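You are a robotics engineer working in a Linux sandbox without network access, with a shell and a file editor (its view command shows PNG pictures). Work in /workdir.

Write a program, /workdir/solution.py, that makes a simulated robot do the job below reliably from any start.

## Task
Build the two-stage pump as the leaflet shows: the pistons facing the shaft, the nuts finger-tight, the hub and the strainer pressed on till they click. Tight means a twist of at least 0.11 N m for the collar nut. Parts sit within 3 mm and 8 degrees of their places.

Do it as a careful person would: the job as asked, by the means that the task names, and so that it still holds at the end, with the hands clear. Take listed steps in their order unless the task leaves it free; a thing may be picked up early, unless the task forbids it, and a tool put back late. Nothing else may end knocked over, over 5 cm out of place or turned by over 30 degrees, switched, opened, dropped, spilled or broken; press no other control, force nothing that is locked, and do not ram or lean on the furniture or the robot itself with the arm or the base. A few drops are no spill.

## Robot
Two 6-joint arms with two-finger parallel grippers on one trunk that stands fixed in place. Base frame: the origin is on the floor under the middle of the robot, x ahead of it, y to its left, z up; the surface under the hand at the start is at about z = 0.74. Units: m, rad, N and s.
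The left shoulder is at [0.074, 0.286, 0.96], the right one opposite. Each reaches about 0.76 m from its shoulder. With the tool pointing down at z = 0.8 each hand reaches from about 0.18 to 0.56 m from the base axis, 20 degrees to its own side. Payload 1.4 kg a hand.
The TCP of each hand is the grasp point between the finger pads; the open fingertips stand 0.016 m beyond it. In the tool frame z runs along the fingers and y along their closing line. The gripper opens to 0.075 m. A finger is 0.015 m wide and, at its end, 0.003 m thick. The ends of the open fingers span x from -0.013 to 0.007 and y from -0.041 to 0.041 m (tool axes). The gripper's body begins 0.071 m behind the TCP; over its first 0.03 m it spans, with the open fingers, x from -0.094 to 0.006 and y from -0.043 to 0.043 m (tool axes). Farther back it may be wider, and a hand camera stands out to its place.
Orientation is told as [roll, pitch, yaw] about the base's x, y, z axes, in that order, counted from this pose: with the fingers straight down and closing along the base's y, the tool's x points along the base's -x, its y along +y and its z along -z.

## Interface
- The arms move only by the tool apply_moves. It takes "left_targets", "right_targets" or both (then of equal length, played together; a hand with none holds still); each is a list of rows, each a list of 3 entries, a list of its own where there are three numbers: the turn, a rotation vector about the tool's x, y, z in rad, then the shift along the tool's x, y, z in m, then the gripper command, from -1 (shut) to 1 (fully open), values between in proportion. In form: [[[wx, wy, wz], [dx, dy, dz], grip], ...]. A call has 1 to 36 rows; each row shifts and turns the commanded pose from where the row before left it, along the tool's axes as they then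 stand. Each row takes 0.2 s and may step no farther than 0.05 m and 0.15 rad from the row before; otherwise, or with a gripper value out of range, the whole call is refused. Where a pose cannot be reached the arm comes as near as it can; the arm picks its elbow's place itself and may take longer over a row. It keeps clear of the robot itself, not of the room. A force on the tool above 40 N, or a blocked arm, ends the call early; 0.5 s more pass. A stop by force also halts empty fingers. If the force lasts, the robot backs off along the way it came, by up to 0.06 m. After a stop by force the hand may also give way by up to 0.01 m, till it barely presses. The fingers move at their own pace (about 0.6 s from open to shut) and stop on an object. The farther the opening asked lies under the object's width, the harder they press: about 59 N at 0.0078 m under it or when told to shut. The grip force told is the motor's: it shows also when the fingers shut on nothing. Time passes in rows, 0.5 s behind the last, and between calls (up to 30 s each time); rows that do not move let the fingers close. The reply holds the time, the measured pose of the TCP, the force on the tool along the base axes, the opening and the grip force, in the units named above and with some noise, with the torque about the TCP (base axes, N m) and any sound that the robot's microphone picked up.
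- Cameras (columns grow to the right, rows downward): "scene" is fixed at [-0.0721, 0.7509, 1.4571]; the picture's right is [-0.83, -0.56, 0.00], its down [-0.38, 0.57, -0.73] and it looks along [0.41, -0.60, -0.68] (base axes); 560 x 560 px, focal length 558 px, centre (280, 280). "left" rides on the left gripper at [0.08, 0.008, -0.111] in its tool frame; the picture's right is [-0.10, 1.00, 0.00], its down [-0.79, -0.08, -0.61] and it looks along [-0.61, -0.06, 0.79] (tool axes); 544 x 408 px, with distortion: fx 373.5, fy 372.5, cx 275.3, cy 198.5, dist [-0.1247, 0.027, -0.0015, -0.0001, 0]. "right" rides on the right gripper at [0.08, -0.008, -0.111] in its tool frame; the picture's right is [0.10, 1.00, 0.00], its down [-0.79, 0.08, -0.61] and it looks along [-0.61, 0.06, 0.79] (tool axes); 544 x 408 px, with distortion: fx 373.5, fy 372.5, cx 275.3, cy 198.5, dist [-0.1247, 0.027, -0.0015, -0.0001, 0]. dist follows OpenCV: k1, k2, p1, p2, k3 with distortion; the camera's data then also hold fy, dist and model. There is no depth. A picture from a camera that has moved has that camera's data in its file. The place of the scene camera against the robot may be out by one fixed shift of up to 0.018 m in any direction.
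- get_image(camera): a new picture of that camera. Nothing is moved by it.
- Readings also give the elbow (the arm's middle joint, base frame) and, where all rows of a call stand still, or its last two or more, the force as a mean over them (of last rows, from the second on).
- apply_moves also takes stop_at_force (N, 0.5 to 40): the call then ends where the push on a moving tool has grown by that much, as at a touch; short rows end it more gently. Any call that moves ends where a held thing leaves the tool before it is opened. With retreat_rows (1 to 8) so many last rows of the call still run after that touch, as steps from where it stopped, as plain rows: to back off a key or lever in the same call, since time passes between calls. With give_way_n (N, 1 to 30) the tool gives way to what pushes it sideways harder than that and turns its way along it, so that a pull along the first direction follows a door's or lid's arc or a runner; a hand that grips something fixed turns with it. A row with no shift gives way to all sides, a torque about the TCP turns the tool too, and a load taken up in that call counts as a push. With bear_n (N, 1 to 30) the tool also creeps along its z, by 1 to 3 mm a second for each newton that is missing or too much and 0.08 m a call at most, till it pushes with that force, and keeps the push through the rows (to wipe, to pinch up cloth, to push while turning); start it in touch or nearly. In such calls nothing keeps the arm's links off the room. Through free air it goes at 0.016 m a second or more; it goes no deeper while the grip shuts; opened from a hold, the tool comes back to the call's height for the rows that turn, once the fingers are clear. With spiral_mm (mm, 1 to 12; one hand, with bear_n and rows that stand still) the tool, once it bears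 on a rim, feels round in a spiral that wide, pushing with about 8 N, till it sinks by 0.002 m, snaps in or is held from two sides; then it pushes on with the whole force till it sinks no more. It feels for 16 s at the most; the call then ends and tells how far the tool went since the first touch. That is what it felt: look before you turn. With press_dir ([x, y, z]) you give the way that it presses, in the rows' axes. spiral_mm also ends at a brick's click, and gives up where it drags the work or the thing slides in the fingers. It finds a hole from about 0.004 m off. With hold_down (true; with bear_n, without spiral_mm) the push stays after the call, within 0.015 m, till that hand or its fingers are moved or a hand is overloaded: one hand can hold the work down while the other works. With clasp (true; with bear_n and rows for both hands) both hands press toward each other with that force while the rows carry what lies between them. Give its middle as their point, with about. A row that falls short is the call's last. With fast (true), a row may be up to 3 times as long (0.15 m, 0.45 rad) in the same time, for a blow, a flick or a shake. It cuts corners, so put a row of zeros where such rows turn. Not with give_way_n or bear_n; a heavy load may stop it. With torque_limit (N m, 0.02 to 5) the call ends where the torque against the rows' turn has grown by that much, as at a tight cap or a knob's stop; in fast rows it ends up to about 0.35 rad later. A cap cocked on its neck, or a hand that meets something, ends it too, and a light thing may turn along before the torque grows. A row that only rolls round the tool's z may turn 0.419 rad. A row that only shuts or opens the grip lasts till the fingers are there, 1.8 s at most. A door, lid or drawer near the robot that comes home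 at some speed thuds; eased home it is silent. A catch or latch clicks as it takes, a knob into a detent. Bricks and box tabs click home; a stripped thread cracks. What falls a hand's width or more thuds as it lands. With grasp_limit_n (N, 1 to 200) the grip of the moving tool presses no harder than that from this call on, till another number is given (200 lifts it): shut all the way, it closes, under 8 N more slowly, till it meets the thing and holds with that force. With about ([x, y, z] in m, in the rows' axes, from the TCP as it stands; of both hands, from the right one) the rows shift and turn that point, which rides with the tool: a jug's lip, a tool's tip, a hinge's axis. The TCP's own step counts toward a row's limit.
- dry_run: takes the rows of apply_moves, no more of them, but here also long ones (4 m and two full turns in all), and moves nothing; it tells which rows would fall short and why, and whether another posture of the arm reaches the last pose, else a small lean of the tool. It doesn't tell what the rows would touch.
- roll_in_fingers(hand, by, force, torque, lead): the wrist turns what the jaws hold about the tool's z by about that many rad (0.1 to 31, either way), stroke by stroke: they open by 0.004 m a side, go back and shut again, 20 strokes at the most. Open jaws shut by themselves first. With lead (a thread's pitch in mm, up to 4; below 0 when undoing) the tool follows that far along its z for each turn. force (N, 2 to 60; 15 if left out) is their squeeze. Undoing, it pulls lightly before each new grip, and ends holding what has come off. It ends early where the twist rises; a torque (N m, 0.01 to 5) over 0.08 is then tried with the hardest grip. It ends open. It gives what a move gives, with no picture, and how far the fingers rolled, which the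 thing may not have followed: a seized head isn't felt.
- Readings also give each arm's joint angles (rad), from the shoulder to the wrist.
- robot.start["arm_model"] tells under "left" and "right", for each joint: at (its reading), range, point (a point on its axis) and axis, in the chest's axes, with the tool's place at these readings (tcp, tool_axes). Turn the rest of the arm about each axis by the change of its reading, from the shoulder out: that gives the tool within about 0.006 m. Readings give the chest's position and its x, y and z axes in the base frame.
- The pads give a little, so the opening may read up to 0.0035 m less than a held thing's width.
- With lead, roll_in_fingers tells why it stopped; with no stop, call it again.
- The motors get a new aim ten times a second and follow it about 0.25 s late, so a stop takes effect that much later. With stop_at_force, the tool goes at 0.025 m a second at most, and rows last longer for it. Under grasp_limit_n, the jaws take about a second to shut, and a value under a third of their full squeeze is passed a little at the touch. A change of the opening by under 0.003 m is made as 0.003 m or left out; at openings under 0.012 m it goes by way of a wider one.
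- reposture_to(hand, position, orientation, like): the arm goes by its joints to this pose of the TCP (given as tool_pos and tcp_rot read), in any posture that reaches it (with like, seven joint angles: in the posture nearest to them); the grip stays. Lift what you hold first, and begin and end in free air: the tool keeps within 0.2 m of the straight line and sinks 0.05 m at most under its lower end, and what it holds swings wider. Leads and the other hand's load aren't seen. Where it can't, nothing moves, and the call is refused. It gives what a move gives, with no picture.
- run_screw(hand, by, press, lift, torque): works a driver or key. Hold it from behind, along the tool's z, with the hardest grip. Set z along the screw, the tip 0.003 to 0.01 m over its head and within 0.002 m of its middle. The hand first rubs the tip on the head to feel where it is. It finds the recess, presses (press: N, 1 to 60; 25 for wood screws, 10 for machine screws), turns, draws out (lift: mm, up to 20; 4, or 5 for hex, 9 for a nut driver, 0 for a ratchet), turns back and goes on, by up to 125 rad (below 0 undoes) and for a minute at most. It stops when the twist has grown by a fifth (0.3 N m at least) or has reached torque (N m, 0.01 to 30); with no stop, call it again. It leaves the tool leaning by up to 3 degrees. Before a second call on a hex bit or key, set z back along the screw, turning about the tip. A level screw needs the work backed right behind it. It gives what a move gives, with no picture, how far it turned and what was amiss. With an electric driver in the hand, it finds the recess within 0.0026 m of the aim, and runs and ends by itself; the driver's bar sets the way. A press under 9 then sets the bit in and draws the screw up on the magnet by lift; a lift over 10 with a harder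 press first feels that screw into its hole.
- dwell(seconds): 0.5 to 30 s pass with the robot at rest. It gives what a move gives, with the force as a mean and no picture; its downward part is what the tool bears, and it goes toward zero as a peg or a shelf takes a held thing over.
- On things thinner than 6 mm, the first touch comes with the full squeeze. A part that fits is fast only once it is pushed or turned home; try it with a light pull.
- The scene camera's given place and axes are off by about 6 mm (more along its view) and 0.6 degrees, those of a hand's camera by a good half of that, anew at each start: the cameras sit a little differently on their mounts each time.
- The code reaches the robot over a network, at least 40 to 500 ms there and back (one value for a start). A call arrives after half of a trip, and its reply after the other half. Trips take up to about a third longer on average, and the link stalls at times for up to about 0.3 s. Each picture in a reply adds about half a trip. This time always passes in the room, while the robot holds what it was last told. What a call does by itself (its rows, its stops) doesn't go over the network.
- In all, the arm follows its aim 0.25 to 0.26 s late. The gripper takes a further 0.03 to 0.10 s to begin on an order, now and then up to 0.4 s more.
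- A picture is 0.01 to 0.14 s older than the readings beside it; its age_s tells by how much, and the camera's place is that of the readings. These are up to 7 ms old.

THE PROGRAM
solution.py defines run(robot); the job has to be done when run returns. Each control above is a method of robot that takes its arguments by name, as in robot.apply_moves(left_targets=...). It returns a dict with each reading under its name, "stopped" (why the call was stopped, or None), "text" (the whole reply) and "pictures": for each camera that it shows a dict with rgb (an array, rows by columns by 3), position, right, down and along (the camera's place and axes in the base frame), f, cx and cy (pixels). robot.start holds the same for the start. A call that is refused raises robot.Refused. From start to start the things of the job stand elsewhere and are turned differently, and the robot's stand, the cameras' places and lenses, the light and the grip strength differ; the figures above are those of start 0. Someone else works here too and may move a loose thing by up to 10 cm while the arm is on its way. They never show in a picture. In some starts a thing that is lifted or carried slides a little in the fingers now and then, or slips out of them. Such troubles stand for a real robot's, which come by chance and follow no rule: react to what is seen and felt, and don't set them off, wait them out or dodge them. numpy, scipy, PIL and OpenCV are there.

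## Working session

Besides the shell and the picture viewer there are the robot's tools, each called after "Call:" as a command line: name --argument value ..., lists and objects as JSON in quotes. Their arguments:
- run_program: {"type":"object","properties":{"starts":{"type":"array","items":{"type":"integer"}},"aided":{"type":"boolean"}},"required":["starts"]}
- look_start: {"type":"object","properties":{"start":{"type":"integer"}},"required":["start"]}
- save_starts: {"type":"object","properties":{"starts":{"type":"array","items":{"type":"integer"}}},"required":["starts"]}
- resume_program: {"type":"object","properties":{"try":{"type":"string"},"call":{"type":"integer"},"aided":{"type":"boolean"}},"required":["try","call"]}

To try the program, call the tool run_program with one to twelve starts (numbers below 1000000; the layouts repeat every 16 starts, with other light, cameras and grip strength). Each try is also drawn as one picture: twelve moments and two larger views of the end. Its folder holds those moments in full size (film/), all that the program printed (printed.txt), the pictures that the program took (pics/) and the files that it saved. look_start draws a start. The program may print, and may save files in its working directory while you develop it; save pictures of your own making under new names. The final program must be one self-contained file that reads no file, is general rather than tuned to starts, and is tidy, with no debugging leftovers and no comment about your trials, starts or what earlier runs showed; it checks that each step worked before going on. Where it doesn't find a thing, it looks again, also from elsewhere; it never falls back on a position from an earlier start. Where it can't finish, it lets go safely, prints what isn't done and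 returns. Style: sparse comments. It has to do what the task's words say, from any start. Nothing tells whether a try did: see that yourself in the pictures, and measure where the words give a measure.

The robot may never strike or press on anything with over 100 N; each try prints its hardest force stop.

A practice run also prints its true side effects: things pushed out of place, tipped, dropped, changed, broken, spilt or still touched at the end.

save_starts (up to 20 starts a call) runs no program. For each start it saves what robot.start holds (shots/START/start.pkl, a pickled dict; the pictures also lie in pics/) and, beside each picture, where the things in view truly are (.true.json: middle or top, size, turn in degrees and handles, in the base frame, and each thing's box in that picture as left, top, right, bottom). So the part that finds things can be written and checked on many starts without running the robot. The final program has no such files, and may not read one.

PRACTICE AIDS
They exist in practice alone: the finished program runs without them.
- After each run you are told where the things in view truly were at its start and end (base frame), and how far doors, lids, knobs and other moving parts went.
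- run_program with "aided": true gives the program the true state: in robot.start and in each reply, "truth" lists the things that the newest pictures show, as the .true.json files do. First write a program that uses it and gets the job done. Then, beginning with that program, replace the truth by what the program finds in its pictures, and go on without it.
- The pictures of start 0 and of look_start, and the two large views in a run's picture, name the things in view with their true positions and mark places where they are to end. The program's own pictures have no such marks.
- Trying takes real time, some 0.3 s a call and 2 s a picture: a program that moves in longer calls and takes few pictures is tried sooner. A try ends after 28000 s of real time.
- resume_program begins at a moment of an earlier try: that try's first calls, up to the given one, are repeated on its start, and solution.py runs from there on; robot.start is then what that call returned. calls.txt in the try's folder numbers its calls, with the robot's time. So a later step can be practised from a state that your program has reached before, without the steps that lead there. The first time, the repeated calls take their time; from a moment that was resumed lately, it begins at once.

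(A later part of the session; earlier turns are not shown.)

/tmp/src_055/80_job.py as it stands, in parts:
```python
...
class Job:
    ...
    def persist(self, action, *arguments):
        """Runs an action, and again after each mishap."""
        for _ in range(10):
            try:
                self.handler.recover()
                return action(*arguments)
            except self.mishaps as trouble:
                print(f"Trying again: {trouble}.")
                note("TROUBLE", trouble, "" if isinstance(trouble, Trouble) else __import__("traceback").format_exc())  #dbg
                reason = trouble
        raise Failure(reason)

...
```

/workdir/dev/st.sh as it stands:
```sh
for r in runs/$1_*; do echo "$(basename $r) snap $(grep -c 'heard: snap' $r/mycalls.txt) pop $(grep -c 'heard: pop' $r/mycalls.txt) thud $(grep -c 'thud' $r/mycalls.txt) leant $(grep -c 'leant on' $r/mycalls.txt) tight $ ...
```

Call:
run_program --starts '[151,152,153,154,155,156,157,158,159,160,161,162]'

```text
start 151: the program ran to its end; ended at 1191 s after 786 calls; force stops 0; side effects: none; picture: runs/061_start151/film.png
truly, at the start (base frame, m): drive shaft middle [0.558, -0.116, 0.8], turned 29.0 degrees; idler gear middle [0.472, -0.144, 0.771], turned 94.0 degrees; port plate middle [0.375, 0.275, 0.749], turned -66.0 degrees; eccentric bearing middle [0.345, -0.112, 0.747], turned 72.0 degrees; piston element middle [0.409, -0.293, 0.753], turned -64.0 degrees; piston element middle [0.303, -0.329, 0.753], turned -156.0 degrees; piston element middle [0.274, -0.219, 0.753], turned -79.0 degrees; bearing carrier middle [0.593, 0.318, 0.749], turned -19.0 degrees; shaft bearing middle [0.622, -0.303, 0.745], turned -118.0 degrees; bronze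 spacer middle [0.443, -0.461, 0.745], turned 115.0 degrees; drive spider middle [0.636, 0.009, 0.745], turned -177.0 degrees; collar nut middle [0.572, -0.366, 0.748], turned -31.0 degrees; collar nut middle [0.432, -0.382, 0.748], turned -39.0 degrees; collar nut middle [0.644, -0.06, 0.748], turned -132.0 degrees; coupling hub middle [0.58, -0.415, 0.752], turned 87.0 degrees; suction strainer middle [0.312, 0.006, 0.766], turned -158.0 degrees
truly, at the end (base frame, m): drive shaft middle [0.5, -0.05, 0.811], turned 35.0 degrees; idler gear middle [0.5, -0.08, 0.781], turned 126.0 degrees; port plate middle [0.5, -0.05, 0.793], turned -91.0 degrees; eccentric bearing middle [0.501, -0.049, 0.809], turned 46.0 degrees; piston element middle [0.464, -0.071, 0.805], turned -150.0 degrees; piston element middle [0.5, -0.009, 0.805], turned 91.0 degrees; bearing carrier middle [0.5, -0.039, 0.828], turned -90.0 degrees; shaft bearing middle [0.5, -0.05, 0.832], turned -96.0 degrees; bronze spacer middle [0.5, -0.05, 0.842], turned 141.0 degrees; drive spider middle [0.5, -0.051, 0.868], turned 126.0 degrees; collar nut middle [0.5, -0.003, 0.834], turned -98.0 degrees; collar nut middle [0.541, -0.074, 0.834], turned -96.0 degrees; collar nut middle [0.459, -0.074, 0.834], turned 117.0 degrees; coupling hub middle [0.5, -0.05, 0.861], turned 126.0 degrees; suction strainer middle [0.412, -0.05, 0.799], turned -100.0 degrees
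The pump is built.

start 152: the program ran to its end; ended at 1231 s after 789 calls; force stops 0; side effects: none; picture: runs/061_start152/film.png
truly, at the start (base frame, m): drive shaft middle [0.299, 0.342, 0.79], turned 82.0 degrees; idler gear middle [0.335, 0.005, 0.761], turned 126.0 degrees; port plate middle [0.371, 0.496, 0.749], turned 53.0 degrees; eccentric bearing middle [0.668, 0.086, 0.747], turned -82.0 degrees; piston element middle [0.319, 0.107, 0.753], turned 131.0 degrees; piston element middle [0.416, -0.014, 0.753], turned -86.0 degrees; piston element middle [0.295, -0.174, 0.753], turned 133.0 degrees; bearing carrier middle [0.668, 0.552, 0.749], turned 107.0 degrees; shaft bearing middle [0.572, -0.113, 0.745], turned 106.0 degrees; bronze spacer middle [0.572, -0.271, 0.745], turned 43.0 degrees; drive spider middle [0.594, -0.033, 0.745], turned 179.0 degrees; collar nut middle [0.445, -0.253, 0.748], turned 79.0 degrees; collar nut middle [0.528, 0.0, 0.748], turned -89.0 degrees; collar nut middle [0.599, 0.076, 0.748], turned -170.0 degrees; coupling hub middle [0.437, -0.165, 0.752], turned -76.0 degrees; suction strainer middle [0.44, 0.084, 0.776], turned 109.0 degrees
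truly, at the end (base frame, m): port plate middle [0.5, 0.15, 0.793], turned -90.0 degrees; piston element middle [0.464, 0.129, 0.805], turned -150.0 degrees; piston element middle [0.536, 0.129, 0.805], turned -30.0 degrees; piston element middle [0.5, 0.192, 0.805], turned 89.0 degrees; bearing carrier middle [0.49, 0.144, 0.828], turned 30.0 degrees; shaft bearing middle [0.501, 0.15, 0.832], turned 154.0 degrees; drive spider middle [0.5, 0.15, 0.868], turned -156.0 degrees; collar nut middle [0.459, 0.127, 0.834], turned 10.0 degrees; collar nut middle [0.541, 0.127, 0.834], turned 145.0 degrees; collar nut middle [0.5, 0.197, 0.834], turned 130.0 degrees; coupling hub middle [0.5, 0.15, 0.861], turned -38.0 degrees; suction strainer middle [0.412, 0.15, 0.799], turned -158.0 degrees; gear board middle [0.49, 0.34, 0.75], turned -90.0 degrees
Trying again: the left arm can't reach there.
Trying again: the left arm can't reach there.
Trying again: the left arm can't reach there.
Trying again: the left arm can't reach there.
The pump is built.

start 153: the program ran to its end; ended at 1201 s after 739 calls; force stops 0; side effects: none; picture: runs/061_start153/film.png
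truly, at the start (base frame, m): drive shaft middle [0.286, 0.182, 0.79], turned -11.0 degrees; idler gear middle [0.602, 0.296, 0.761], turned -147.0 degrees; port plate middle [0.402, 0.43, 0.749], turned -90.0 degrees; eccentric bearing middle [0.599, 0.102, 0.747], turned -110.0 degrees; piston element middle [0.3, -0.098, 0.753], turned -163.0 degrees; piston element middle [0.343, 0.01, 0.753], turned 89.0 degrees; piston element middle [0.44, -0.245, 0.753], turned -5.0 degrees; bearing carrier middle [0.596, 0.44, 0.749], turned -106.0 degrees; shaft bearing middle [0.414, -0.097, 0.745], turned 59.0 degrees; bronze spacer middle [0.618, -0.206, 0.745], turned 3.0 degrees; drive spider middle [0.582, 0.183, 0.745], turned 168.0 degrees; collar nut middle [0.36, -0.105, 0.748], turned -159.0 degrees; collar nut middle [0.232, 0.105, 0.748], turned 12.0 degrees; collar nut middle [0.549, 0.01, 0.748], turned -17.0 degrees; coupling hub middle [0.37, -0.249, 0.752], turned 72.0 degrees; suction strainer middle [0.325, 0.158, 0.758], turned 120.0 degrees
truly, at the end (base frame, m): idler gear middle [0.45, 0.07, 0.781], turned -157.0 degrees; port plate middle [0.45, 0.1, 0.793], turned -90.0 degrees; piston element middle [0.487, 0.079, 0.805], turned -30.0 degrees; piston element middle [0.414, 0.078, 0.805], turned -150.0 degrees; bearing carrier middle [0.45, 0.111, 0.828], turned -90.0 degrees; shaft bearing middle [0.451, 0.1, 0.832], turned 93.0 degrees; drive spider middle [0.451, 0.1, 0.868], turned 158.0 degrees; collar nut middle [0.491, 0.076, 0.834], turned 114.0 degrees; collar nut middle [0.409, 0.076, 0.834], turned -18.0 degrees; collar nut middle [0.45, 0.147, 0.834], turned -80.0 degrees; coupling hub middle [0.45, 0.1, 0.861], turned 99.0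 degrees; suction strainer middle [0.362, 0.1, 0.799], turned -101.0 degrees; gear board middle [0.44, 0.29, 0.75], turned -90.0 degrees
Trying again: the piston element has slipped out.
The pump is built.

start 154: the program ran to its end; ended at 1325 s after 813 calls; force stops 0; side effects: none; picture: runs/061_start154/film.png
truly, at the start (base frame, m): drive shaft middle [0.631, 0.097, 0.79], turned -40.0 degrees; idler gear middle [0.477, 0.145, 0.771], turned -172.0 degrees; port plate middle [0.364, 0.5, 0.749], turned -141.0 degrees; eccentric bearing middle [0.481, -0.111, 0.747], turned 178.0 degrees; piston element middle [0.431, -0.191, 0.753], turned 67.0 degrees; piston element middle [0.324, -0.004, 0.753], turned -73.0 degrees; piston element middle [0.315, -0.263, 0.753], turned 85.0 degrees; bearing carrier middle [0.342, 0.123, 0.749], turned -177.0 degrees; shaft bearing middle [0.308, -0.165, 0.745], turned -176.0 degrees; bronze spacer middle [0.538, -0.344, 0.745], turned 44.0 degrees; drive spider middle [0.571, -0.243, 0.745], turned 46.0 degrees; collar nut middle [0.645, -0.157, 0.748], turned 23.0 degrees; collar nut middle [0.637, -0.003, 0.748], turned -157.0 degrees; collar nut middle [0.525, -0.185, 0.748], turned 151.0 degrees; coupling hub middle [0.607, -0.076, 0.752], turned -52.0 degrees; suction strainer middle [0.501, 0.442, 0.766], turned -132.0 degrees
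truly, at the end (base frame, m): idler gear middle [0.5, 0.02, 0.781], turned 173.0 degrees; port plate middle [0.501, 0.05, 0.793], turned -90.0 degrees; eccentric bearing middle [0.501, 0.049, 0.809], turned 173.0 degrees; piston element middle [0.501, 0.092, 0.805], turned 90.0 degrees; piston element middle [0.537, 0.028, 0.805], turned -31.0 degrees; piston element middle [0.464, 0.029, 0.805], turned -150.0 degrees; bearing carrier middle [0.511, 0.044, 0.828], turned 150.0 degrees; shaft bearing middle [0.5, 0.05, 0.832], turned -142.0 degrees; bronze spacer middle [0.5, 0.05, 0.842], turned 70.0 degrees; drive spider middle [0.501, 0.049, 0.868], turned 86.0 degrees; collar nut middle [0.459, 0.026, 0.834], turned -28.0 degrees; collar nut middle [0.5, 0.097, 0.834], turned 87.0 degrees; collar nut middle [0.541, 0.026, 0.834], turned 72.0 degrees; coupling hub middle [0.5, 0.05, 0.861], turned 26.0 degrees; suction strainer middle [0.412, 0.05, 0.799], turned 177.0 degrees; gear board middle [0.49, 0.24, 0.75], turned -90.0 degrees
The pump is built.

start 155: the program ran to its end; ended at 1212 s after 766 calls; force stops 0; side effects: none; picture: runs/061_start155/film.png
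truly, at the start (base frame, m): drive shaft middle [0.446, -0.183, 0.753], turned 176.0 degrees; idler gear middle [0.295, -0.152, 0.761], turned -137.0 degrees; port plate middle [0.27, 0.396, 0.749], turned 84.0 degrees; eccentric bearing middle [0.524, -0.015, 0.747], turned -92.0 degrees; piston element middle [0.297, 0.05, 0.753], turned -142.0 degrees; piston element middle [0.299, -0.432, 0.753], turned 24.0 degrees; piston element middle [0.481, -0.372, 0.753], turned 36.0 degrees; bearing carrier middle [0.424, 0.43, 0.749], turned -124.0 degrees; shaft bearing middle [0.53, -0.186, 0.745], turned -10.0 degrees; bronze spacer middle [0.271, -0.015, 0.745], turned -78.0 degrees; drive spider middle [0.198, -0.274, 0.745], turned 15.0 degrees; collar nut middle [0.259, -0.221, 0.748], turned -166.0 degrees; collar nut middle [0.455, -0.28, 0.748], turned 173.0 degrees; collar nut middle [0.61, -0.231, 0.748], turned 69.0 degrees; coupling hub middle [0.394, -0.292, 0.752], turned 76.0 degrees; suction strainer middle [0.214, 0.078, 0.766], turned 4.0 degrees
truly, at the end (base frame, m): drive shaft middle [0.4, 0.0, 0.811], turned 18.0 degrees; idler gear middle [0.4, -0.03, 0.781], turned -108.0 degrees; port plate middle [0.4, 0.0, 0.793], turned -90.0 degrees; piston element middle [0.364, -0.021, 0.805], turned -150.0 degrees; piston element middle [0.4, 0.042, 0.805], turned 91.0 degrees; piston element middle [0.436, -0.021, 0.805], turned -30.0 degrees; bearing carrier middle [0.411, -0.006, 0.828], turned 150.0 degrees; shaft bearing middle [0.401, 0.0, 0.832], turned 61.0 degrees; bronze spacer middle [0.4, 0.0, 0.842], turned -38.0 degrees; drive spider middle [0.401, 0.0, 0.868], turned 122.0 degrees; collar nut middle [0.359, -0.024, 0.834],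 turned 131.0 degrees; collar nut middle [0.441, -0.024, 0.834], turned 56.0 degrees; collar nut middle [0.4, 0.047, 0.834], turned 0.0 degrees; coupling hub middle [0.4, 0.0, 0.861], turned 122.0 degrees; suction strainer middle [0.312, 0.0, 0.799], turned 21.0 degrees; gear board middle [0.39, 0.19, 0.75], turned -90.0 degrees
Trying again: the piston element has slipped out.
Trying again: the shaft bearing has slipped out.
Trying again: the right arm can't reach there.
The pump is built.

start 156: the program ran to its end; ended at 1480 s after 843 calls; force stops 0; side effects: none; picture: runs/061_start156/film.png
truly, at the start (base frame, m): drive shaft middle [0.486, 0.17, 0.771], turned -178.0 degrees; idler gear middle [0.654, -0.015, 0.761], turned -80.0 degrees; port plate middle [0.348, 0.415, 0.749], turned -23.0 degrees; eccentric bearing middle [0.394, -0.054, 0.747], turned 55.0 degrees; piston element middle [0.287, -0.397, 0.753], turned 85.0 degrees; piston element middle [0.302, -0.274, 0.753], turned -80.0 degrees; piston element middle [0.512, -0.24, 0.753], turned -139.0 degrees; bearing carrier middle [0.53, 0.399, 0.749], turned -177.0 degrees; shaft bearing middle [0.579, -0.204, 0.745], turned -141.0 degrees; bronze spacer middle [0.517, -0.302, 0.745], turned -131.0 degrees; drive spider middle [0.617, -0.351, 0.745], turned 123.0 degrees; collar nut middle [0.285, -0.057, 0.748], turned 138.0 degrees; collar nut middle [0.363, -0.283, 0.748], turned 98.0 degrees; collar nut middle [0.318, -0.135, 0.748], turned 137.0 degrees; coupling hub middle [0.458, -0.443, 0.752], turned 50.0 degrees; gear board middle [0.49, 0.19, 0.75], turned -90.0 degrees
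truly, at the end (base frame, m): idler gear middle [0.5, -0.03, 0.781], turned -48.0 degrees; port plate middle [0.5, 0.0, 0.793], turned -91.0 degrees; piston element middle [0.5, 0.042, 0.805], turned 90.0 degrees; piston element middle [0.536, -0.021, 0.805], turned -29.0 degrees; piston element middle [0.463, -0.021, 0.805], turned -150.0 degrees; bearing carrier middle [0.511, -0.005, 0.828], turned 150.0 degrees; shaft bearing middle [0.5, 0.0, 0.832], turned -120.0 degrees; drive spider middle [0.5, 0.0, 0.868], turned 162.0 degrees; collar nut middle [0.541, -0.024, 0.834], turned 17.0 degrees; collar nut middle [0.459, -0.024, 0.834], turned 54.0 degrees; collar nut middle [0.5, 0.047, 0.834], turned 83.0 degrees; coupling hub middle [0.5, 0.0, 0.861], turned 101.0 degrees; suction strainer middle [0.412, 0.0, 0.799], turned -42.0 degrees
The pump is built.

start 157: the program ran to its end; ended at 1400 s after 757 calls; force stops 0; side effects: none; picture: runs/061_start157/film.png
truly, at the start (base frame, m): drive shaft middle [0.267, 0.073, 0.79], turned 112.0 degrees; idler gear middle [0.528, 0.068, 0.771], turned 133.0 degrees; port plate middle [0.306, 0.505, 0.749], turned -30.0 degrees; eccentric bearing middle [0.4, -0.282, 0.747], turned 95.0 degrees; piston element middle [0.346, -0.103, 0.753], turned 3.0 degrees; piston element middle [0.243, -0.084, 0.753], turned -86.0 degrees; piston element middle [0.306, -0.342, 0.753], turned 159.0 degrees; bearing carrier middle [0.566, 0.382, 0.749], turned -139.0 degrees; shaft bearing middle [0.427, -0.174, 0.745], turned 92.0 degrees; bronze spacer middle [0.665, -0.138, 0.745], turned 12.0 degrees; drive spider middle [0.354, -0.218, 0.745], turned -168.0 degrees; collar nut middle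 [0.326, -0.024, 0.748], turned -146.0 degrees; collar nut middle [0.29, -0.069, 0.748], turned -178.0 degrees; collar nut middle [0.479, -0.219, 0.748], turned -15.0 degrees; coupling hub middle [0.51, -0.142, 0.752], turned 56.0 degrees; suction strainer middle [0.452, -0.059, 0.766], turned -60.0 degrees
truly, at the end (base frame, m): drive shaft middle [0.45, 0.05, 0.811], turned 139.0 degrees; port plate middle [0.45, 0.05, 0.793], turned -90.0 degrees; eccentric bearing middle [0.449, 0.051, 0.809], turned 154.0 degrees; piston element middle [0.45, 0.092, 0.805], turned 90.0 degrees; piston element middle [0.414, 0.029, 0.805], turned -151.0 degrees; bearing carrier middle [0.46, 0.045, 0.828], turned 150.0 degrees; drive spider middle [0.451, 0.05, 0.868], turned -162.0 degrees; collar nut middle [0.491, 0.026, 0.834], turned 135.0 degrees; collar nut middle [0.45, 0.097, 0.834], turned 55.0 degrees; collar nut middle [0.409, 0.026, 0.834], turned -109.0 degrees; coupling hub middle [0.45, 0.05, 0.861], turned 78.0 degrees; suction strainer middle [0.362, 0.05, 0.799], turned 35.0 degrees; gear board middle [0.44, 0.24, 0.75], turned -90.0 degrees
The pump is built.

start 158: the program ran to its end; ended at 1289 s after 643 calls; force stops 0; side effects: none; picture: runs/061_start158/film.png
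truly, at the start (base frame, m): drive shaft middle [0.227, 0.158, 0.79], turned 148.0 degrees; idler gear middle [0.548, 0.054, 0.761], turned 108.0 degrees; port plate middle [0.286, 0.496, 0.749], turned 122.0 degrees; eccentric bearing middle [0.397, -0.045, 0.747], turned 6.0 degrees; piston element middle [0.461, -0.041, 0.753], turned -49.0 degrees; piston element middle [0.32, -0.213, 0.753], turned -37.0 degrees; piston element middle [0.549, -0.282, 0.753], turned -162.0 degrees; bearing carrier middle [0.502, 0.439, 0.749], turned -40.0 degrees; shaft bearing middle [0.545, 0.093, 0.745], turned 174.0 degrees; bronze spacer middle [0.284, -0.121, 0.745], turned -106.0 degrees; drive spider middle [0.538, -0.023, 0.745], turned -85.0 degrees; collar nut middle [0.352, -0.262, 0.748], turned -139.0 degrees; collar nut middle [0.359, -0.11, 0.748], turned -127.0 degrees; collar nut middle [0.55, -0.142, 0.748], turned 19.0 degrees; coupling hub middle [0.55, 0.253, 0.752], turned -149.0 degrees; suction strainer middle [0.218, 0.028, 0.766], turned -68.0 degrees
truly, at the end (base frame, m): idler gear middle [0.4, 0.07, 0.781], turned 102.0 degrees; port plate middle [0.4, 0.1, 0.793], turned -90.0 degrees; piston element middle [0.436, 0.079, 0.805], turned -31.0 degrees; piston element middle [0.4, 0.142, 0.805], turned 91.0 degrees; piston element middle [0.364, 0.079, 0.805], turned -150.0 degrees; bearing carrier middle [0.4, 0.111, 0.828], turned -90.0 degrees; shaft bearing middle [0.401, 0.1, 0.832], turned -169.0 degrees; drive spider middle [0.4, 0.1, 0.868], turned -109.0 degrees; collar nut middle [0.359, 0.076, 0.834], turned 144.0 degrees; collar nut middle [0.441, 0.076, 0.834], turned 116.0 degrees; collar nut middle [0.4, 0.147, 0.834],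 turned -79.0 degrees; coupling hub middle [0.4, 0.1, 0.861], turned -170.0 degrees; suction strainer middle [0.312, 0.1, 0.799], turned 48.0 degrees; gear board middle [0.39, 0.29, 0.75], turned -90.0 degrees
The pump is built.

start 159: the program ran to its end; ended at 1556 s after 799 calls; force stops 0; side effects: none; picture: runs/061_start159/film.png
truly, at the start (base frame, m): drive shaft middle [0.422, -0.229, 0.753], turned -22.0 degrees; idler gear middle [0.634, 0.028, 0.761], turned -23.0 degrees; port plate middle [0.331, 0.332, 0.749], turned 59.0 degrees; eccentric bearing middle [0.387, -0.48, 0.747], turned -78.0 degrees; piston element middle [0.392, -0.324, 0.753], turned 169.0 degrees; piston element middle [0.505, -0.295, 0.753], turned 113.0 degrees; piston element middle [0.44, -0.377, 0.753], turned 146.0 degrees; bearing carrier middle [0.498, 0.297, 0.749], turned 123.0 degrees; shaft bearing middle [0.587, -0.173, 0.745], turned 146.0 degrees; bronze spacer middle [0.612, -0.298, 0.745], turned -60.0 degrees; drive spider middle [0.337, -0.156, 0.745], turned 94.0 degrees; collar nut middle [0.285, -0.086, 0.748], turned 145.0 degrees; collar nut middle [0.303, -0.29, 0.748], turned -83.0 degrees; collar nut middle [0.548, -0.081, 0.748], turned -25.0 degrees; coupling hub middle [0.484, -0.209, 0.752], turned -34.0 degrees; suction strainer middle [0.388, 0.008, 0.776], turned 109.0 degrees
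truly, at the end (base frame, m): drive shaft middle [0.45, -0.05, 0.811], turned 125.0 degrees; port plate middle [0.45, -0.049, 0.793], turned -90.0 degrees; eccentric bearing middle [0.449, -0.048, 0.809], turned -29.0 degrees; piston element middle [0.413, -0.071, 0.805], turned -150.0 degrees; piston element middle [0.45, -0.008, 0.805], turned 90.0 degrees; bearing carrier middle [0.44, -0.056, 0.828], turned 31.0 degrees; shaft bearing middle [0.45, -0.049, 0.832], turned 168.0 degrees; bronze spacer middle [0.45, -0.049, 0.842], turned -42.0 degrees; drive spider middle [0.45, -0.049, 0.868], turned 113.0 degrees; collar nut middle [0.491, -0.073, 0.834], turned -11.0 degrees; collar nut middle [0.409, -0.073, 0.834], turned -124.0 degrees; collar nut middle [0.45, -0.003, 0.834], turned -124.0 degrees; coupling hub middle [0.45, -0.05, 0.861], turned -8.0 degrees; suction strainer middle [0.362, -0.05, 0.799], turned -18.0 degrees
Trying again: the right arm can't reach there.
Trying again: the port plate has slipped out.
Trying again: the piston element has slipped out.
The pump is built.

start 160: the program ran to its end; ended at 1321 s after 773 calls; force stops 0; side effects: none; picture: runs/061_start160/film.png
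truly, at the start (base frame, m): drive shaft middle [0.294, 0.129, 0.79], turned 65.0 degrees; idler gear middle [0.321, 0.374, 0.761], turned 130.0 degrees; port plate middle [0.28, 0.492, 0.749], turned -88.0 degrees; eccentric bearing middle [0.313, -0.054, 0.747], turned 33.0 degrees; piston element middle [0.382, 0.215, 0.753], turned 21.0 degrees; piston element middle [0.342, -0.166, 0.753], turned -36.0 degrees; piston element middle [0.601, -0.124, 0.753], turned 172.0 degrees; bearing carrier middle [0.457, 0.439, 0.749], turned 111.0 degrees; shaft bearing middle [0.471, -0.149, 0.745], turned -145.0 degrees; bronze spacer middle [0.408, -0.377, 0.745], turned 14.0 degrees; drive spider middle [0.625, 0.061, 0.745], turned 163.0 degrees; collar nut middle [0.482, -0.05, 0.748], turned 54.0 degrees; collar nut middle [0.408, -0.242, 0.748], turned 174.0 degrees; collar nut middle [0.653, -0.078, 0.748], turned 11.0 degrees; coupling hub middle [0.276, 0.036, 0.752], turned 98.0 degrees; suction strainer middle [0.254, 0.24, 0.766], turned -84.0 degrees
truly, at the end (base frame, m): port plate middle [0.45, 0.099, 0.793], turned -90.0 degrees; piston element middle [0.45, 0.142, 0.805], turned 90.0 degrees; piston element middle [0.414, 0.079, 0.805], turned -150.0 degrees; bearing carrier middle [0.439, 0.094, 0.828], turned 30.0 degrees; shaft bearing middle [0.45, 0.1, 0.832], turned -117.0 degrees; drive spider middle [0.45, 0.1, 0.868], turned 129.0 degrees; collar nut middle [0.491, 0.076, 0.834], turned -74.0 degrees; collar nut middle [0.409, 0.076, 0.834], turned 102.0 degrees; collar nut middle [0.45, 0.147, 0.834], turned 71.0 degrees; coupling hub middle [0.45, 0.1, 0.861], turned 128.0 degrees; suction strainer middle [0.362, 0.1, 0.799], turned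 -50.0 degrees; gear board middle [0.44, 0.29, 0.75], turned -90.0 degrees
Trying again: the port plate has slipped out.
Trying again: the bronze spacer has slipped out.
The pump is built.

start 161: the program ran to its end; ended at 1422 s after 712 calls; force stops 0; side effects: none; picture: runs/061_start161/film.png
truly, at the start (base frame, m): drive shaft middle [0.481, 0.058, 0.8], turned 165.0 degrees; idler gear middle [0.359, 0.12, 0.771], turned -23.0 degrees; port plate middle [0.251, 0.393, 0.749], turned 65.0 degrees; eccentric bearing middle [0.513, -0.123, 0.747], turned -61.0 degrees; piston element middle [0.211, 0.192, 0.753], turned 47.0 degrees; piston element middle [0.436, -0.154, 0.753], turned 28.0 degrees; piston element middle [0.397, -0.313, 0.753], turned -128.0 degrees; bearing carrier middle [0.48, 0.397, 0.749], turned 33.0 degrees; shaft bearing middle [0.238, -0.216, 0.745], turned -124.0 degrees; bronze spacer middle [0.341, -0.243, 0.745], turned -125.0 degrees; drive spider middle [0.532, -0.228, 0.745], turned -144.0 degrees; collar nut middle [0.466, -0.296, 0.748], turned -27.0 degrees; collar nut middle [0.258, 0.124, 0.748], turned -143.0 degrees; collar nut middle [0.387, -0.091, 0.748], turned 0.0 degrees; coupling hub middle [0.546, 0.01, 0.752], turned 136.0 degrees; suction strainer middle [0.559, 0.173, 0.766], turned -85.0 degrees
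truly, at the end (base frame, m): port plate middle [0.4, 0.05, 0.793], turned -90.0 degrees; eccentric bearing middle [0.399, 0.05, 0.809], turned -34.0 degrees; piston element middle [0.364, 0.029, 0.805], turned -150.0 degrees; piston element middle [0.4, 0.092, 0.805], turned 91.0 degrees; bearing carrier middle [0.39, 0.044, 0.828], turned 30.0 degrees; shaft bearing middle [0.4, 0.05, 0.832], turned -150.0 degrees; bronze spacer middle [0.4, 0.05, 0.842], turned -44.0 degrees; drive spider middle [0.401, 0.05, 0.868], turned -98.0 degrees; collar nut middle [0.4, 0.097, 0.834], turned -63.0 degrees; collar nut middle [0.359, 0.026, 0.834], turned 162.0 degrees; collar nut middle [0.441, 0.026, 0.834], turned -111.0 degrees; coupling hub middle [0.4, 0.05, 0.861], turned 143.0 degrees; suction strainer middle [0.312, 0.05, 0.799], turned -117.0 degrees; gear board middle [0.39, 0.24, 0.75], turned -90.0 degrees
Trying again: the shaft bearing has slipped out.
Trying again: the drive spider has slipped out.
The pump is built.

start 162: the program ran to its end; ended at 1137 s after 714 calls; force stops 0; side effects: none; picture: runs/061_start162/film.png
truly, at the start (base frame, m): drive shaft middle [0.605, 0.165, 0.79], turned 75.0 degrees; idler gear middle [0.276, -0.01, 0.761], turned 53.0 degrees; port plate middle [0.354, 0.367, 0.749], turned -74.0 degrees; eccentric bearing middle [0.384, -0.078, 0.747], turned 81.0 degrees; piston element middle [0.28, 0.193, 0.753], turned -62.0 degrees; piston element middle [0.418, -0.39, 0.753], turned -43.0 degrees; piston element middle [0.353, -0.173, 0.753], turned -76.0 degrees; bearing carrier middle [0.567, 0.422, 0.749], turned 84.0 degrees; shaft bearing middle [0.579, -0.057, 0.745], turned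 -5.0 degrees; bronze spacer middle [0.492, -0.139, 0.745], turned 177.0 degrees; drive spider middle [0.505, -0.227, 0.745], turned -55.0 degrees; collar nut middle [0.468, -0.343, 0.748], turned 170.0 degrees; collar nut middle [0.346, -0.021, 0.748], turned 88.0 degrees; coupling hub middle [0.353, -0.269, 0.752], turned -20.0 degrees; suction strainer middle [0.245, 0.302, 0.766], turned -105.0 degrees; gear board middle [0.44, 0.24, 0.75], turned -90.0 degrees
truly, at the end (base frame, m): port plate middle [0.45, 0.05, 0.793], turned -90.0 degrees; piston element middle [0.449, 0.092, 0.805], turned 90.0 degrees; piston element middle [0.413, 0.029, 0.805], turned -150.0 degrees; bearing carrier middle [0.439, 0.044, 0.828], turned 30.0 degrees; shaft bearing middle [0.45, 0.05, 0.832], turned -8.0 degrees; drive spider middle [0.449, 0.049, 0.868], turned 4.0 degrees; collar nut middle [0.409, 0.026, 0.834], turned 75.0 degrees; collar nut middle [0.45, 0.097, 0.834], turned 87.0 degrees; collar nut middle [0.491, 0.026, 0.834], turned -46.0 degrees; coupling hub middle [0.45, 0.05, 0.861], turned 4.0 degrees; suction strainer middle [0.362, 0.05, 0.799], turned 136.0 degrees; gear board middle [0.44, 0.24, 0.75], turned -90.0 degrees
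The pump is built.
```

```bash
cd /workdir; grep -n -B3 -A3 TROUBLE runs/061_start152/log.txt | cut -c1-190 | head -60; grep "out of reach" runs/061_start152/mycalls.txt | cut -c1-360; bash dev/st.sh 061 | cut -c1-200 | tail -30
```

```text
35-  70   seen eccentric bearing collar nut [1.0 2.4 0.0 0.0 0.0 -269.9]
36-  70 collar nut left 7.42 False tool [31.2 0.0] [0.615 0.087 0.748] 13
37-  72   part 0.487 0.358 88 [-0.5 0.9 0.5 0.0 -0.0 175.5]
38:  72 TROUBLE the left arm can't reach there 
39-  72 idler gear left 0.104 True tool [7.0 0.0] [0.349 0.010 0.761] 12
40-  74   seen piston element idler gear [-2.0 -2.8 0.0 -0.0 0.0 2.2]
41-  76   part 0.476 0.433 249 [-0.388 -0.016 1.139 -0.000 0.000 0.053]
--
307- 490   tight True 0.484
308- 490 STATE 10 real 1031 s sim 799 rss 231 max 231
309- 490 collar nut left 7.13 True tool [31.2 0.0] [0.614 0.083 0.748] 13
310: 490 TROUBLE the left arm can't reach there 
311- 490 collar nut left 8.33 True tool [31.2 0.0] [0.614 0.083 0.748] 13
312: 490 TROUBLE the left arm can't reach there 
313- 490 collar nut left 9.53 True tool [31.2 0.0] [0.614 0.083 0.748] 13
314: 490 TROUBLE the left arm can't reach there 
315- 490 collar nut right 10.2 False tool [41.2 0.0] [0.614 0.083 0.748] 13
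316- 493   pump 0.534 158 [1.1 -1.1 0.6 2.4 4.6 8.5] [0.6 0.6 0.3 5.0 3.6 7.0]
317- 493   seen  [0.000 0.000 0.000 0.000 0.000 0.000]
061_start151 snap 2 pop 0 thud 0 leant 0 tight 3 spirals 1 mesh 0 trouble 0 search 0 missing 0 survey 69 real 1531 s sim 1.19e+03 rss 221 max 221 
061_start152 snap 2 pop 0 thud 0 leant 0 tight 3 spirals 0 mesh 0 trouble 4 search 1 missing 0 survey 68 real 1538 s sim 1.23e+03 rss 233 max 233 
061_start153 snap 2 pop 0 thud 0 leant 0 tight 3 spirals 0 mesh 0 trouble 1 search 1 missing 1 survey 97 real 1540 s sim 1.2e+03 rss 244 max 244 
061_start154 snap 2 pop 0 thud 0 leant 0 tight 3 spirals 0 mesh 0 trouble 0 search 0 missing 0 survey 73 real 1610 s sim 1.32e+03 rss 219 max 219 
061_start155 snap 2 pop 0 thud 0 leant 0 tight 3 spirals 2 mesh 0 trouble 3 search 2 missing 0 survey 71 real 1508 s sim 1.21e+03 rss 252 max 252 
061_start156 snap 2 pop 0 thud 0 leant 0 tight 3 spirals 1 mesh 0 trouble 0 search 1 missing 1 survey 84 real 1760 s sim 1.47e+03 rss 244 max 244 
061_start157 snap 2 pop 0 thud 0 leant 0 tight 3 spirals 1 mesh 0 trouble 0 search 0 missing 0 survey 70 real 1649 s sim 1.39e+03 rss 218 max 218 
061_start158 snap 2 pop 0 thud 0 leant 0 tight 3 spirals 0 mesh 0 trouble 0 search 0 missing 0 survey 68 real 1444 s sim 1.28e+03 rss 217 max 217 
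061_start159 snap 2 pop 0 thud 0 leant 0 tight 3 spirals 1 mesh 0 trouble 3 search 2 missing 1 survey 103 real 1776 s sim 1.55e+03 rss 251 max 251 
061_start160 snap 2 pop 0 thud 0 leant 0 tight 3 spirals 1 mesh 0 trouble 2 search 2 missing 0 survey 64 real 1601 s sim 1.32e+03 rss 234 max 234 
061_start161 snap 2 pop 0 thud 0 leant 0 tight 3 spirals 1 mesh 0 trouble 2 search 2 missing 0 survey 73 real 1671 s sim 1.42e+03 rss 236 max 236 
061_start162 snap 2 pop 0 thud 0 leant 0 tight 3 spirals 2 mesh 0 trouble 0 search 0 missing 0 survey 69 real 1460 s sim 1.13e+03 rss 217 max 216 
```

```bash
cd /workdir; sed -n 22,40p runs/061_start152/log.txt | cut -c1-200; echo ...; sed -n 315,345p runs/061_start152/log.txt | cut -c1-170; grep -n "^7[0-3] " -A1 runs/061_start152/mycalls.txt | cut -c1-250
```

```text
  47   pump 0.628 547 [-0.4 -0.1 0.7 -1.4 4.4 2.2] [0.4 0.3 0.4 2.2 3.1 2.4]
  47   pump 0.597 601 [-0.6 0.4 0.4 -0.7 -4.2 -0.7] [0.4 0.3 0.3 2.3 3.0 2.0]
  47   pump 0.641 701 [0.7 -0.3 0.6 0.0 0.4 -2.7] [0.7 0.7 0.8 2.8 3.7 2.5]
  47   pump 0.599 568 [-0.5 -1.2 -1.0 -2.5 1.3 -2.2] [0.4 0.4 0.4 3.8 2.7 2.2]
  47   pump 0.581 589 [-0.0 1.8 -0.8 5.6 -3.7 6.4] [0.4 0.4 0.5 3.0 2.9 2.6]
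  47 views 12 0.033 0.0302
  59   pump 0.534 362 [-1.6 1.1 -2.6 -6.4 4.1 6.3] [1.6 1.0 1.6 4.7 6.1 4.8]
  61   pump 0.599 182 [-1.2 1.9 -1.6 7.1 4.1 2.3] [2.4 2.0 2.4 6.4 9.5 6.7]
  68 ('gear board', 5.0) ('suction strainer', 5.0) ('eccentric bearing', 5.0) ('piston element', 4.8) ('shaft bearing', 4.7) ('port plate', 4.0) ('drive spider', 3.5) ('piston element', 3.4) ('collar 
  68 STATE survey real 235 s sim 164 rss 208 max 208
  68 GATHER collar nut
  68 collar nut left 9.16 False tool [35.3 0.0] [0.613 0.086 0.748] 14
  70   pump 0.489 140 [0.4 0.6 2.1 -1.1 -4.1 8.5] [0.3 0.4 0.3 4.9 4.0 5.6]
  70   seen eccentric bearing collar nut [1.0 2.4 0.0 0.0 0.0 -269.9]
  70 collar nut left 7.42 False tool [31.2 0.0] [0.615 0.087 0.748] 13
  72   part 0.487 0.358 88 [-0.5 0.9 0.5 0.0 -0.0 175.5]
  72 TROUBLE the left arm can't reach there 
  72 idler gear left 0.104 True tool [7.0 0.0] [0.349 0.010 0.761] 12
  74   seen piston element idler gear [-2.0 -2.8 0.0 -0.0 0.0 2.2]
...
 490 collar nut right 10.2 False tool [41.2 0.0] [0.614 0.083 0.748] 13
 493   pump 0.534 158 [1.1 -1.1 0.6 2.4 4.6 8.5] [0.6 0.6 0.3 5.0 3.6 7.0]
 493   seen  [0.000 0.000 0.000 0.000 0.000 0.000]
 493   part 0.486 0.365 87.4 [-2.1 4.5 1.1 -0.0 -0.0 102.6]
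 495   part 0.533 0.416 53.7 [-0.3 -0.4 -0.6 -0.0 -0.0 29.9]
 500   closed 12 13 0 [0.400 0.355 -0.901 -1.262 0.550 -1.083] [-0.700 0.100 0.000]
 502   held 0.457 66.8 [0.0 0.0 -0.1 0.1 2.5 -4.0] slid 0.464 wide 0.473 [0.0 0.0 -0.1 0.2 25.2 -7.0]
 504   held 0.461 76.5 [0.3 -0.1 1.1 -0.1 -1.0 -2.5] slid 0.462 wide 0.513 [2.6 0.0 0.0 0.0 89.8 -3.7]
 506   down 1.75
 509 collar nut left 0.54 True tool [7.0 -0.0] [0.345 0.087 0.748] 13
 512   pump 0.532 167 [1.1 1.0 -2.5 -5.8 -2.3 -0.5] [0.9 0.5 1.1 8.0 6.3 3.8]
 512   seen suction strainer collar nut [2.2 2.1 0.0 -0.0 -0.0 123.0]
 514   part 0.528 0.515 142 [0.2 0.3 0.0 -0.0 -0.0 -96.5]
 521   closed 12.2 13 0 [-0.4 -0.1 -0.6 0.6 -4.0 -0.4] [0.400 -0.200 -0.800]
 523   held 0.416 73.9 [1.382 -0.002 1.046 0.009 -1.479 0.324] slid 0.421 wide 0.429 [1.8 -0.0 0.7 0.1 -31.1 -1.0]
 525   pump 0.492 799 [0.4 0.3 1.6 1.9 7.0 3.9] [0.2 0.2 0.2 1.9 2.3 2.3]
 525   held 0.611 73.9 [0.2 0.0 -0.1 0.0 -3.5 0.8] slid 0.616 wide 0.622 [0.2 0.0 -0.1 0.1 -21.4 -0.1]
 525   align [2.1 0.7 0.7 5.0 10.1 2.0]
 531   pump 0.486 738 [0.2 0.9 0.3 -4.3 -0.1 -0.2] [0.2 0.2 0.2 1.9 2.3 2.4]
 531   held 0.63 73.9 [0.1 0.0 -0.1 0.0 -3.1 2.1] slid 0.631 wide 0.635 [0.1 0.0 -0.2 0.1 -17.1 3.5]
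 531   align [-0.2 0.6 1.2 -3.4 0.9 -3.2]
 536   press 5.28 [-0.4 -0.0 -4.8 0.9 6.9 -1.9] [-1.7 -0.4 4.6] 
 539   tug 1.19 [-4.6 2.1 -7.7] 12.2
 543 spanner left 0.619 120 pitch 13.9
 545   pump 0.487 747 [0.5 0.9 1.1 4.9 8.1 6.5] [0.2 0.2 0.2 1.8 2.6 2.5]
 545   fitted collar nut 0.574 124 [-0.0 0.1 1.6 -0.0 -0.0 -18.0] [0.0 47.1 92.5 -0.0 -0.0 -535.4]
 550   first 6.48 0
 554   pump 0.525 579 [0.2 -0.3 -0.6 -1.5 1.6 3.4] [0.2 0.1 0.2 2.0 2.5 3.0]
 554   fitted collar nut 0.579 127 [-0.3 0.1 -1.8 0.0 -0.0 -247.4] [-0.2 47.3 90.7 -0.0 -0.0 -782.8]
 554   spun 4.65 [-0.064 1.094 0.633] 910
 558   pump 0.523 576 [-0.2 0.4 -0.2 0.5 3.4 3.7] [0.2 0.1 0.2 2.0 2.6 3.0]
106:70 get_image  rows 0 {'camera': 'left'} cpu 0.00 wall 1.98 sim 0.0 | None None None op None |  
107:71 apply_moves left rows 4 {} cpu 1.99 wall 1.78 sim 3.5 | [0.5977, 0.0779, 0.7729] [-3.7, 1.8, 0.1] [0.03, 0.01, 0.03] op 0.0217 |  
108-      lead [1.1 -1.0 -0.6 -7.1 8.7 1.3]
109:72 get_image  rows 0 {'camera': 'left'} cpu 0.00 wall 1.05 sim 0.0 | None None None op None |  
110:73 apply_moves left rows 15 {} cpu 1.23 wall 2.85 sim 4.9 | [0.3344, 0.0101, 0.8245] [1.0, -2.0, 0.1] [-0.03, -0.02, -0.03] op 0.0507 |  
111-      lead [1.5 0.9 2.2 -7.0 2.8 -7.8]
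```

```bash
cd /workdir; sed -i '/Runs an action, and again after each mishap/{n;s/range(10)/range(14)/}' src/80_job.py; diff -r src /tmp/src_055; ./mk dbg
```

```text
diff -r src/80_job.py /tmp/src_055/80_job.py
21c21
<         for _ in range(14):
---
>         for _ in range(10):
3071 lines
```

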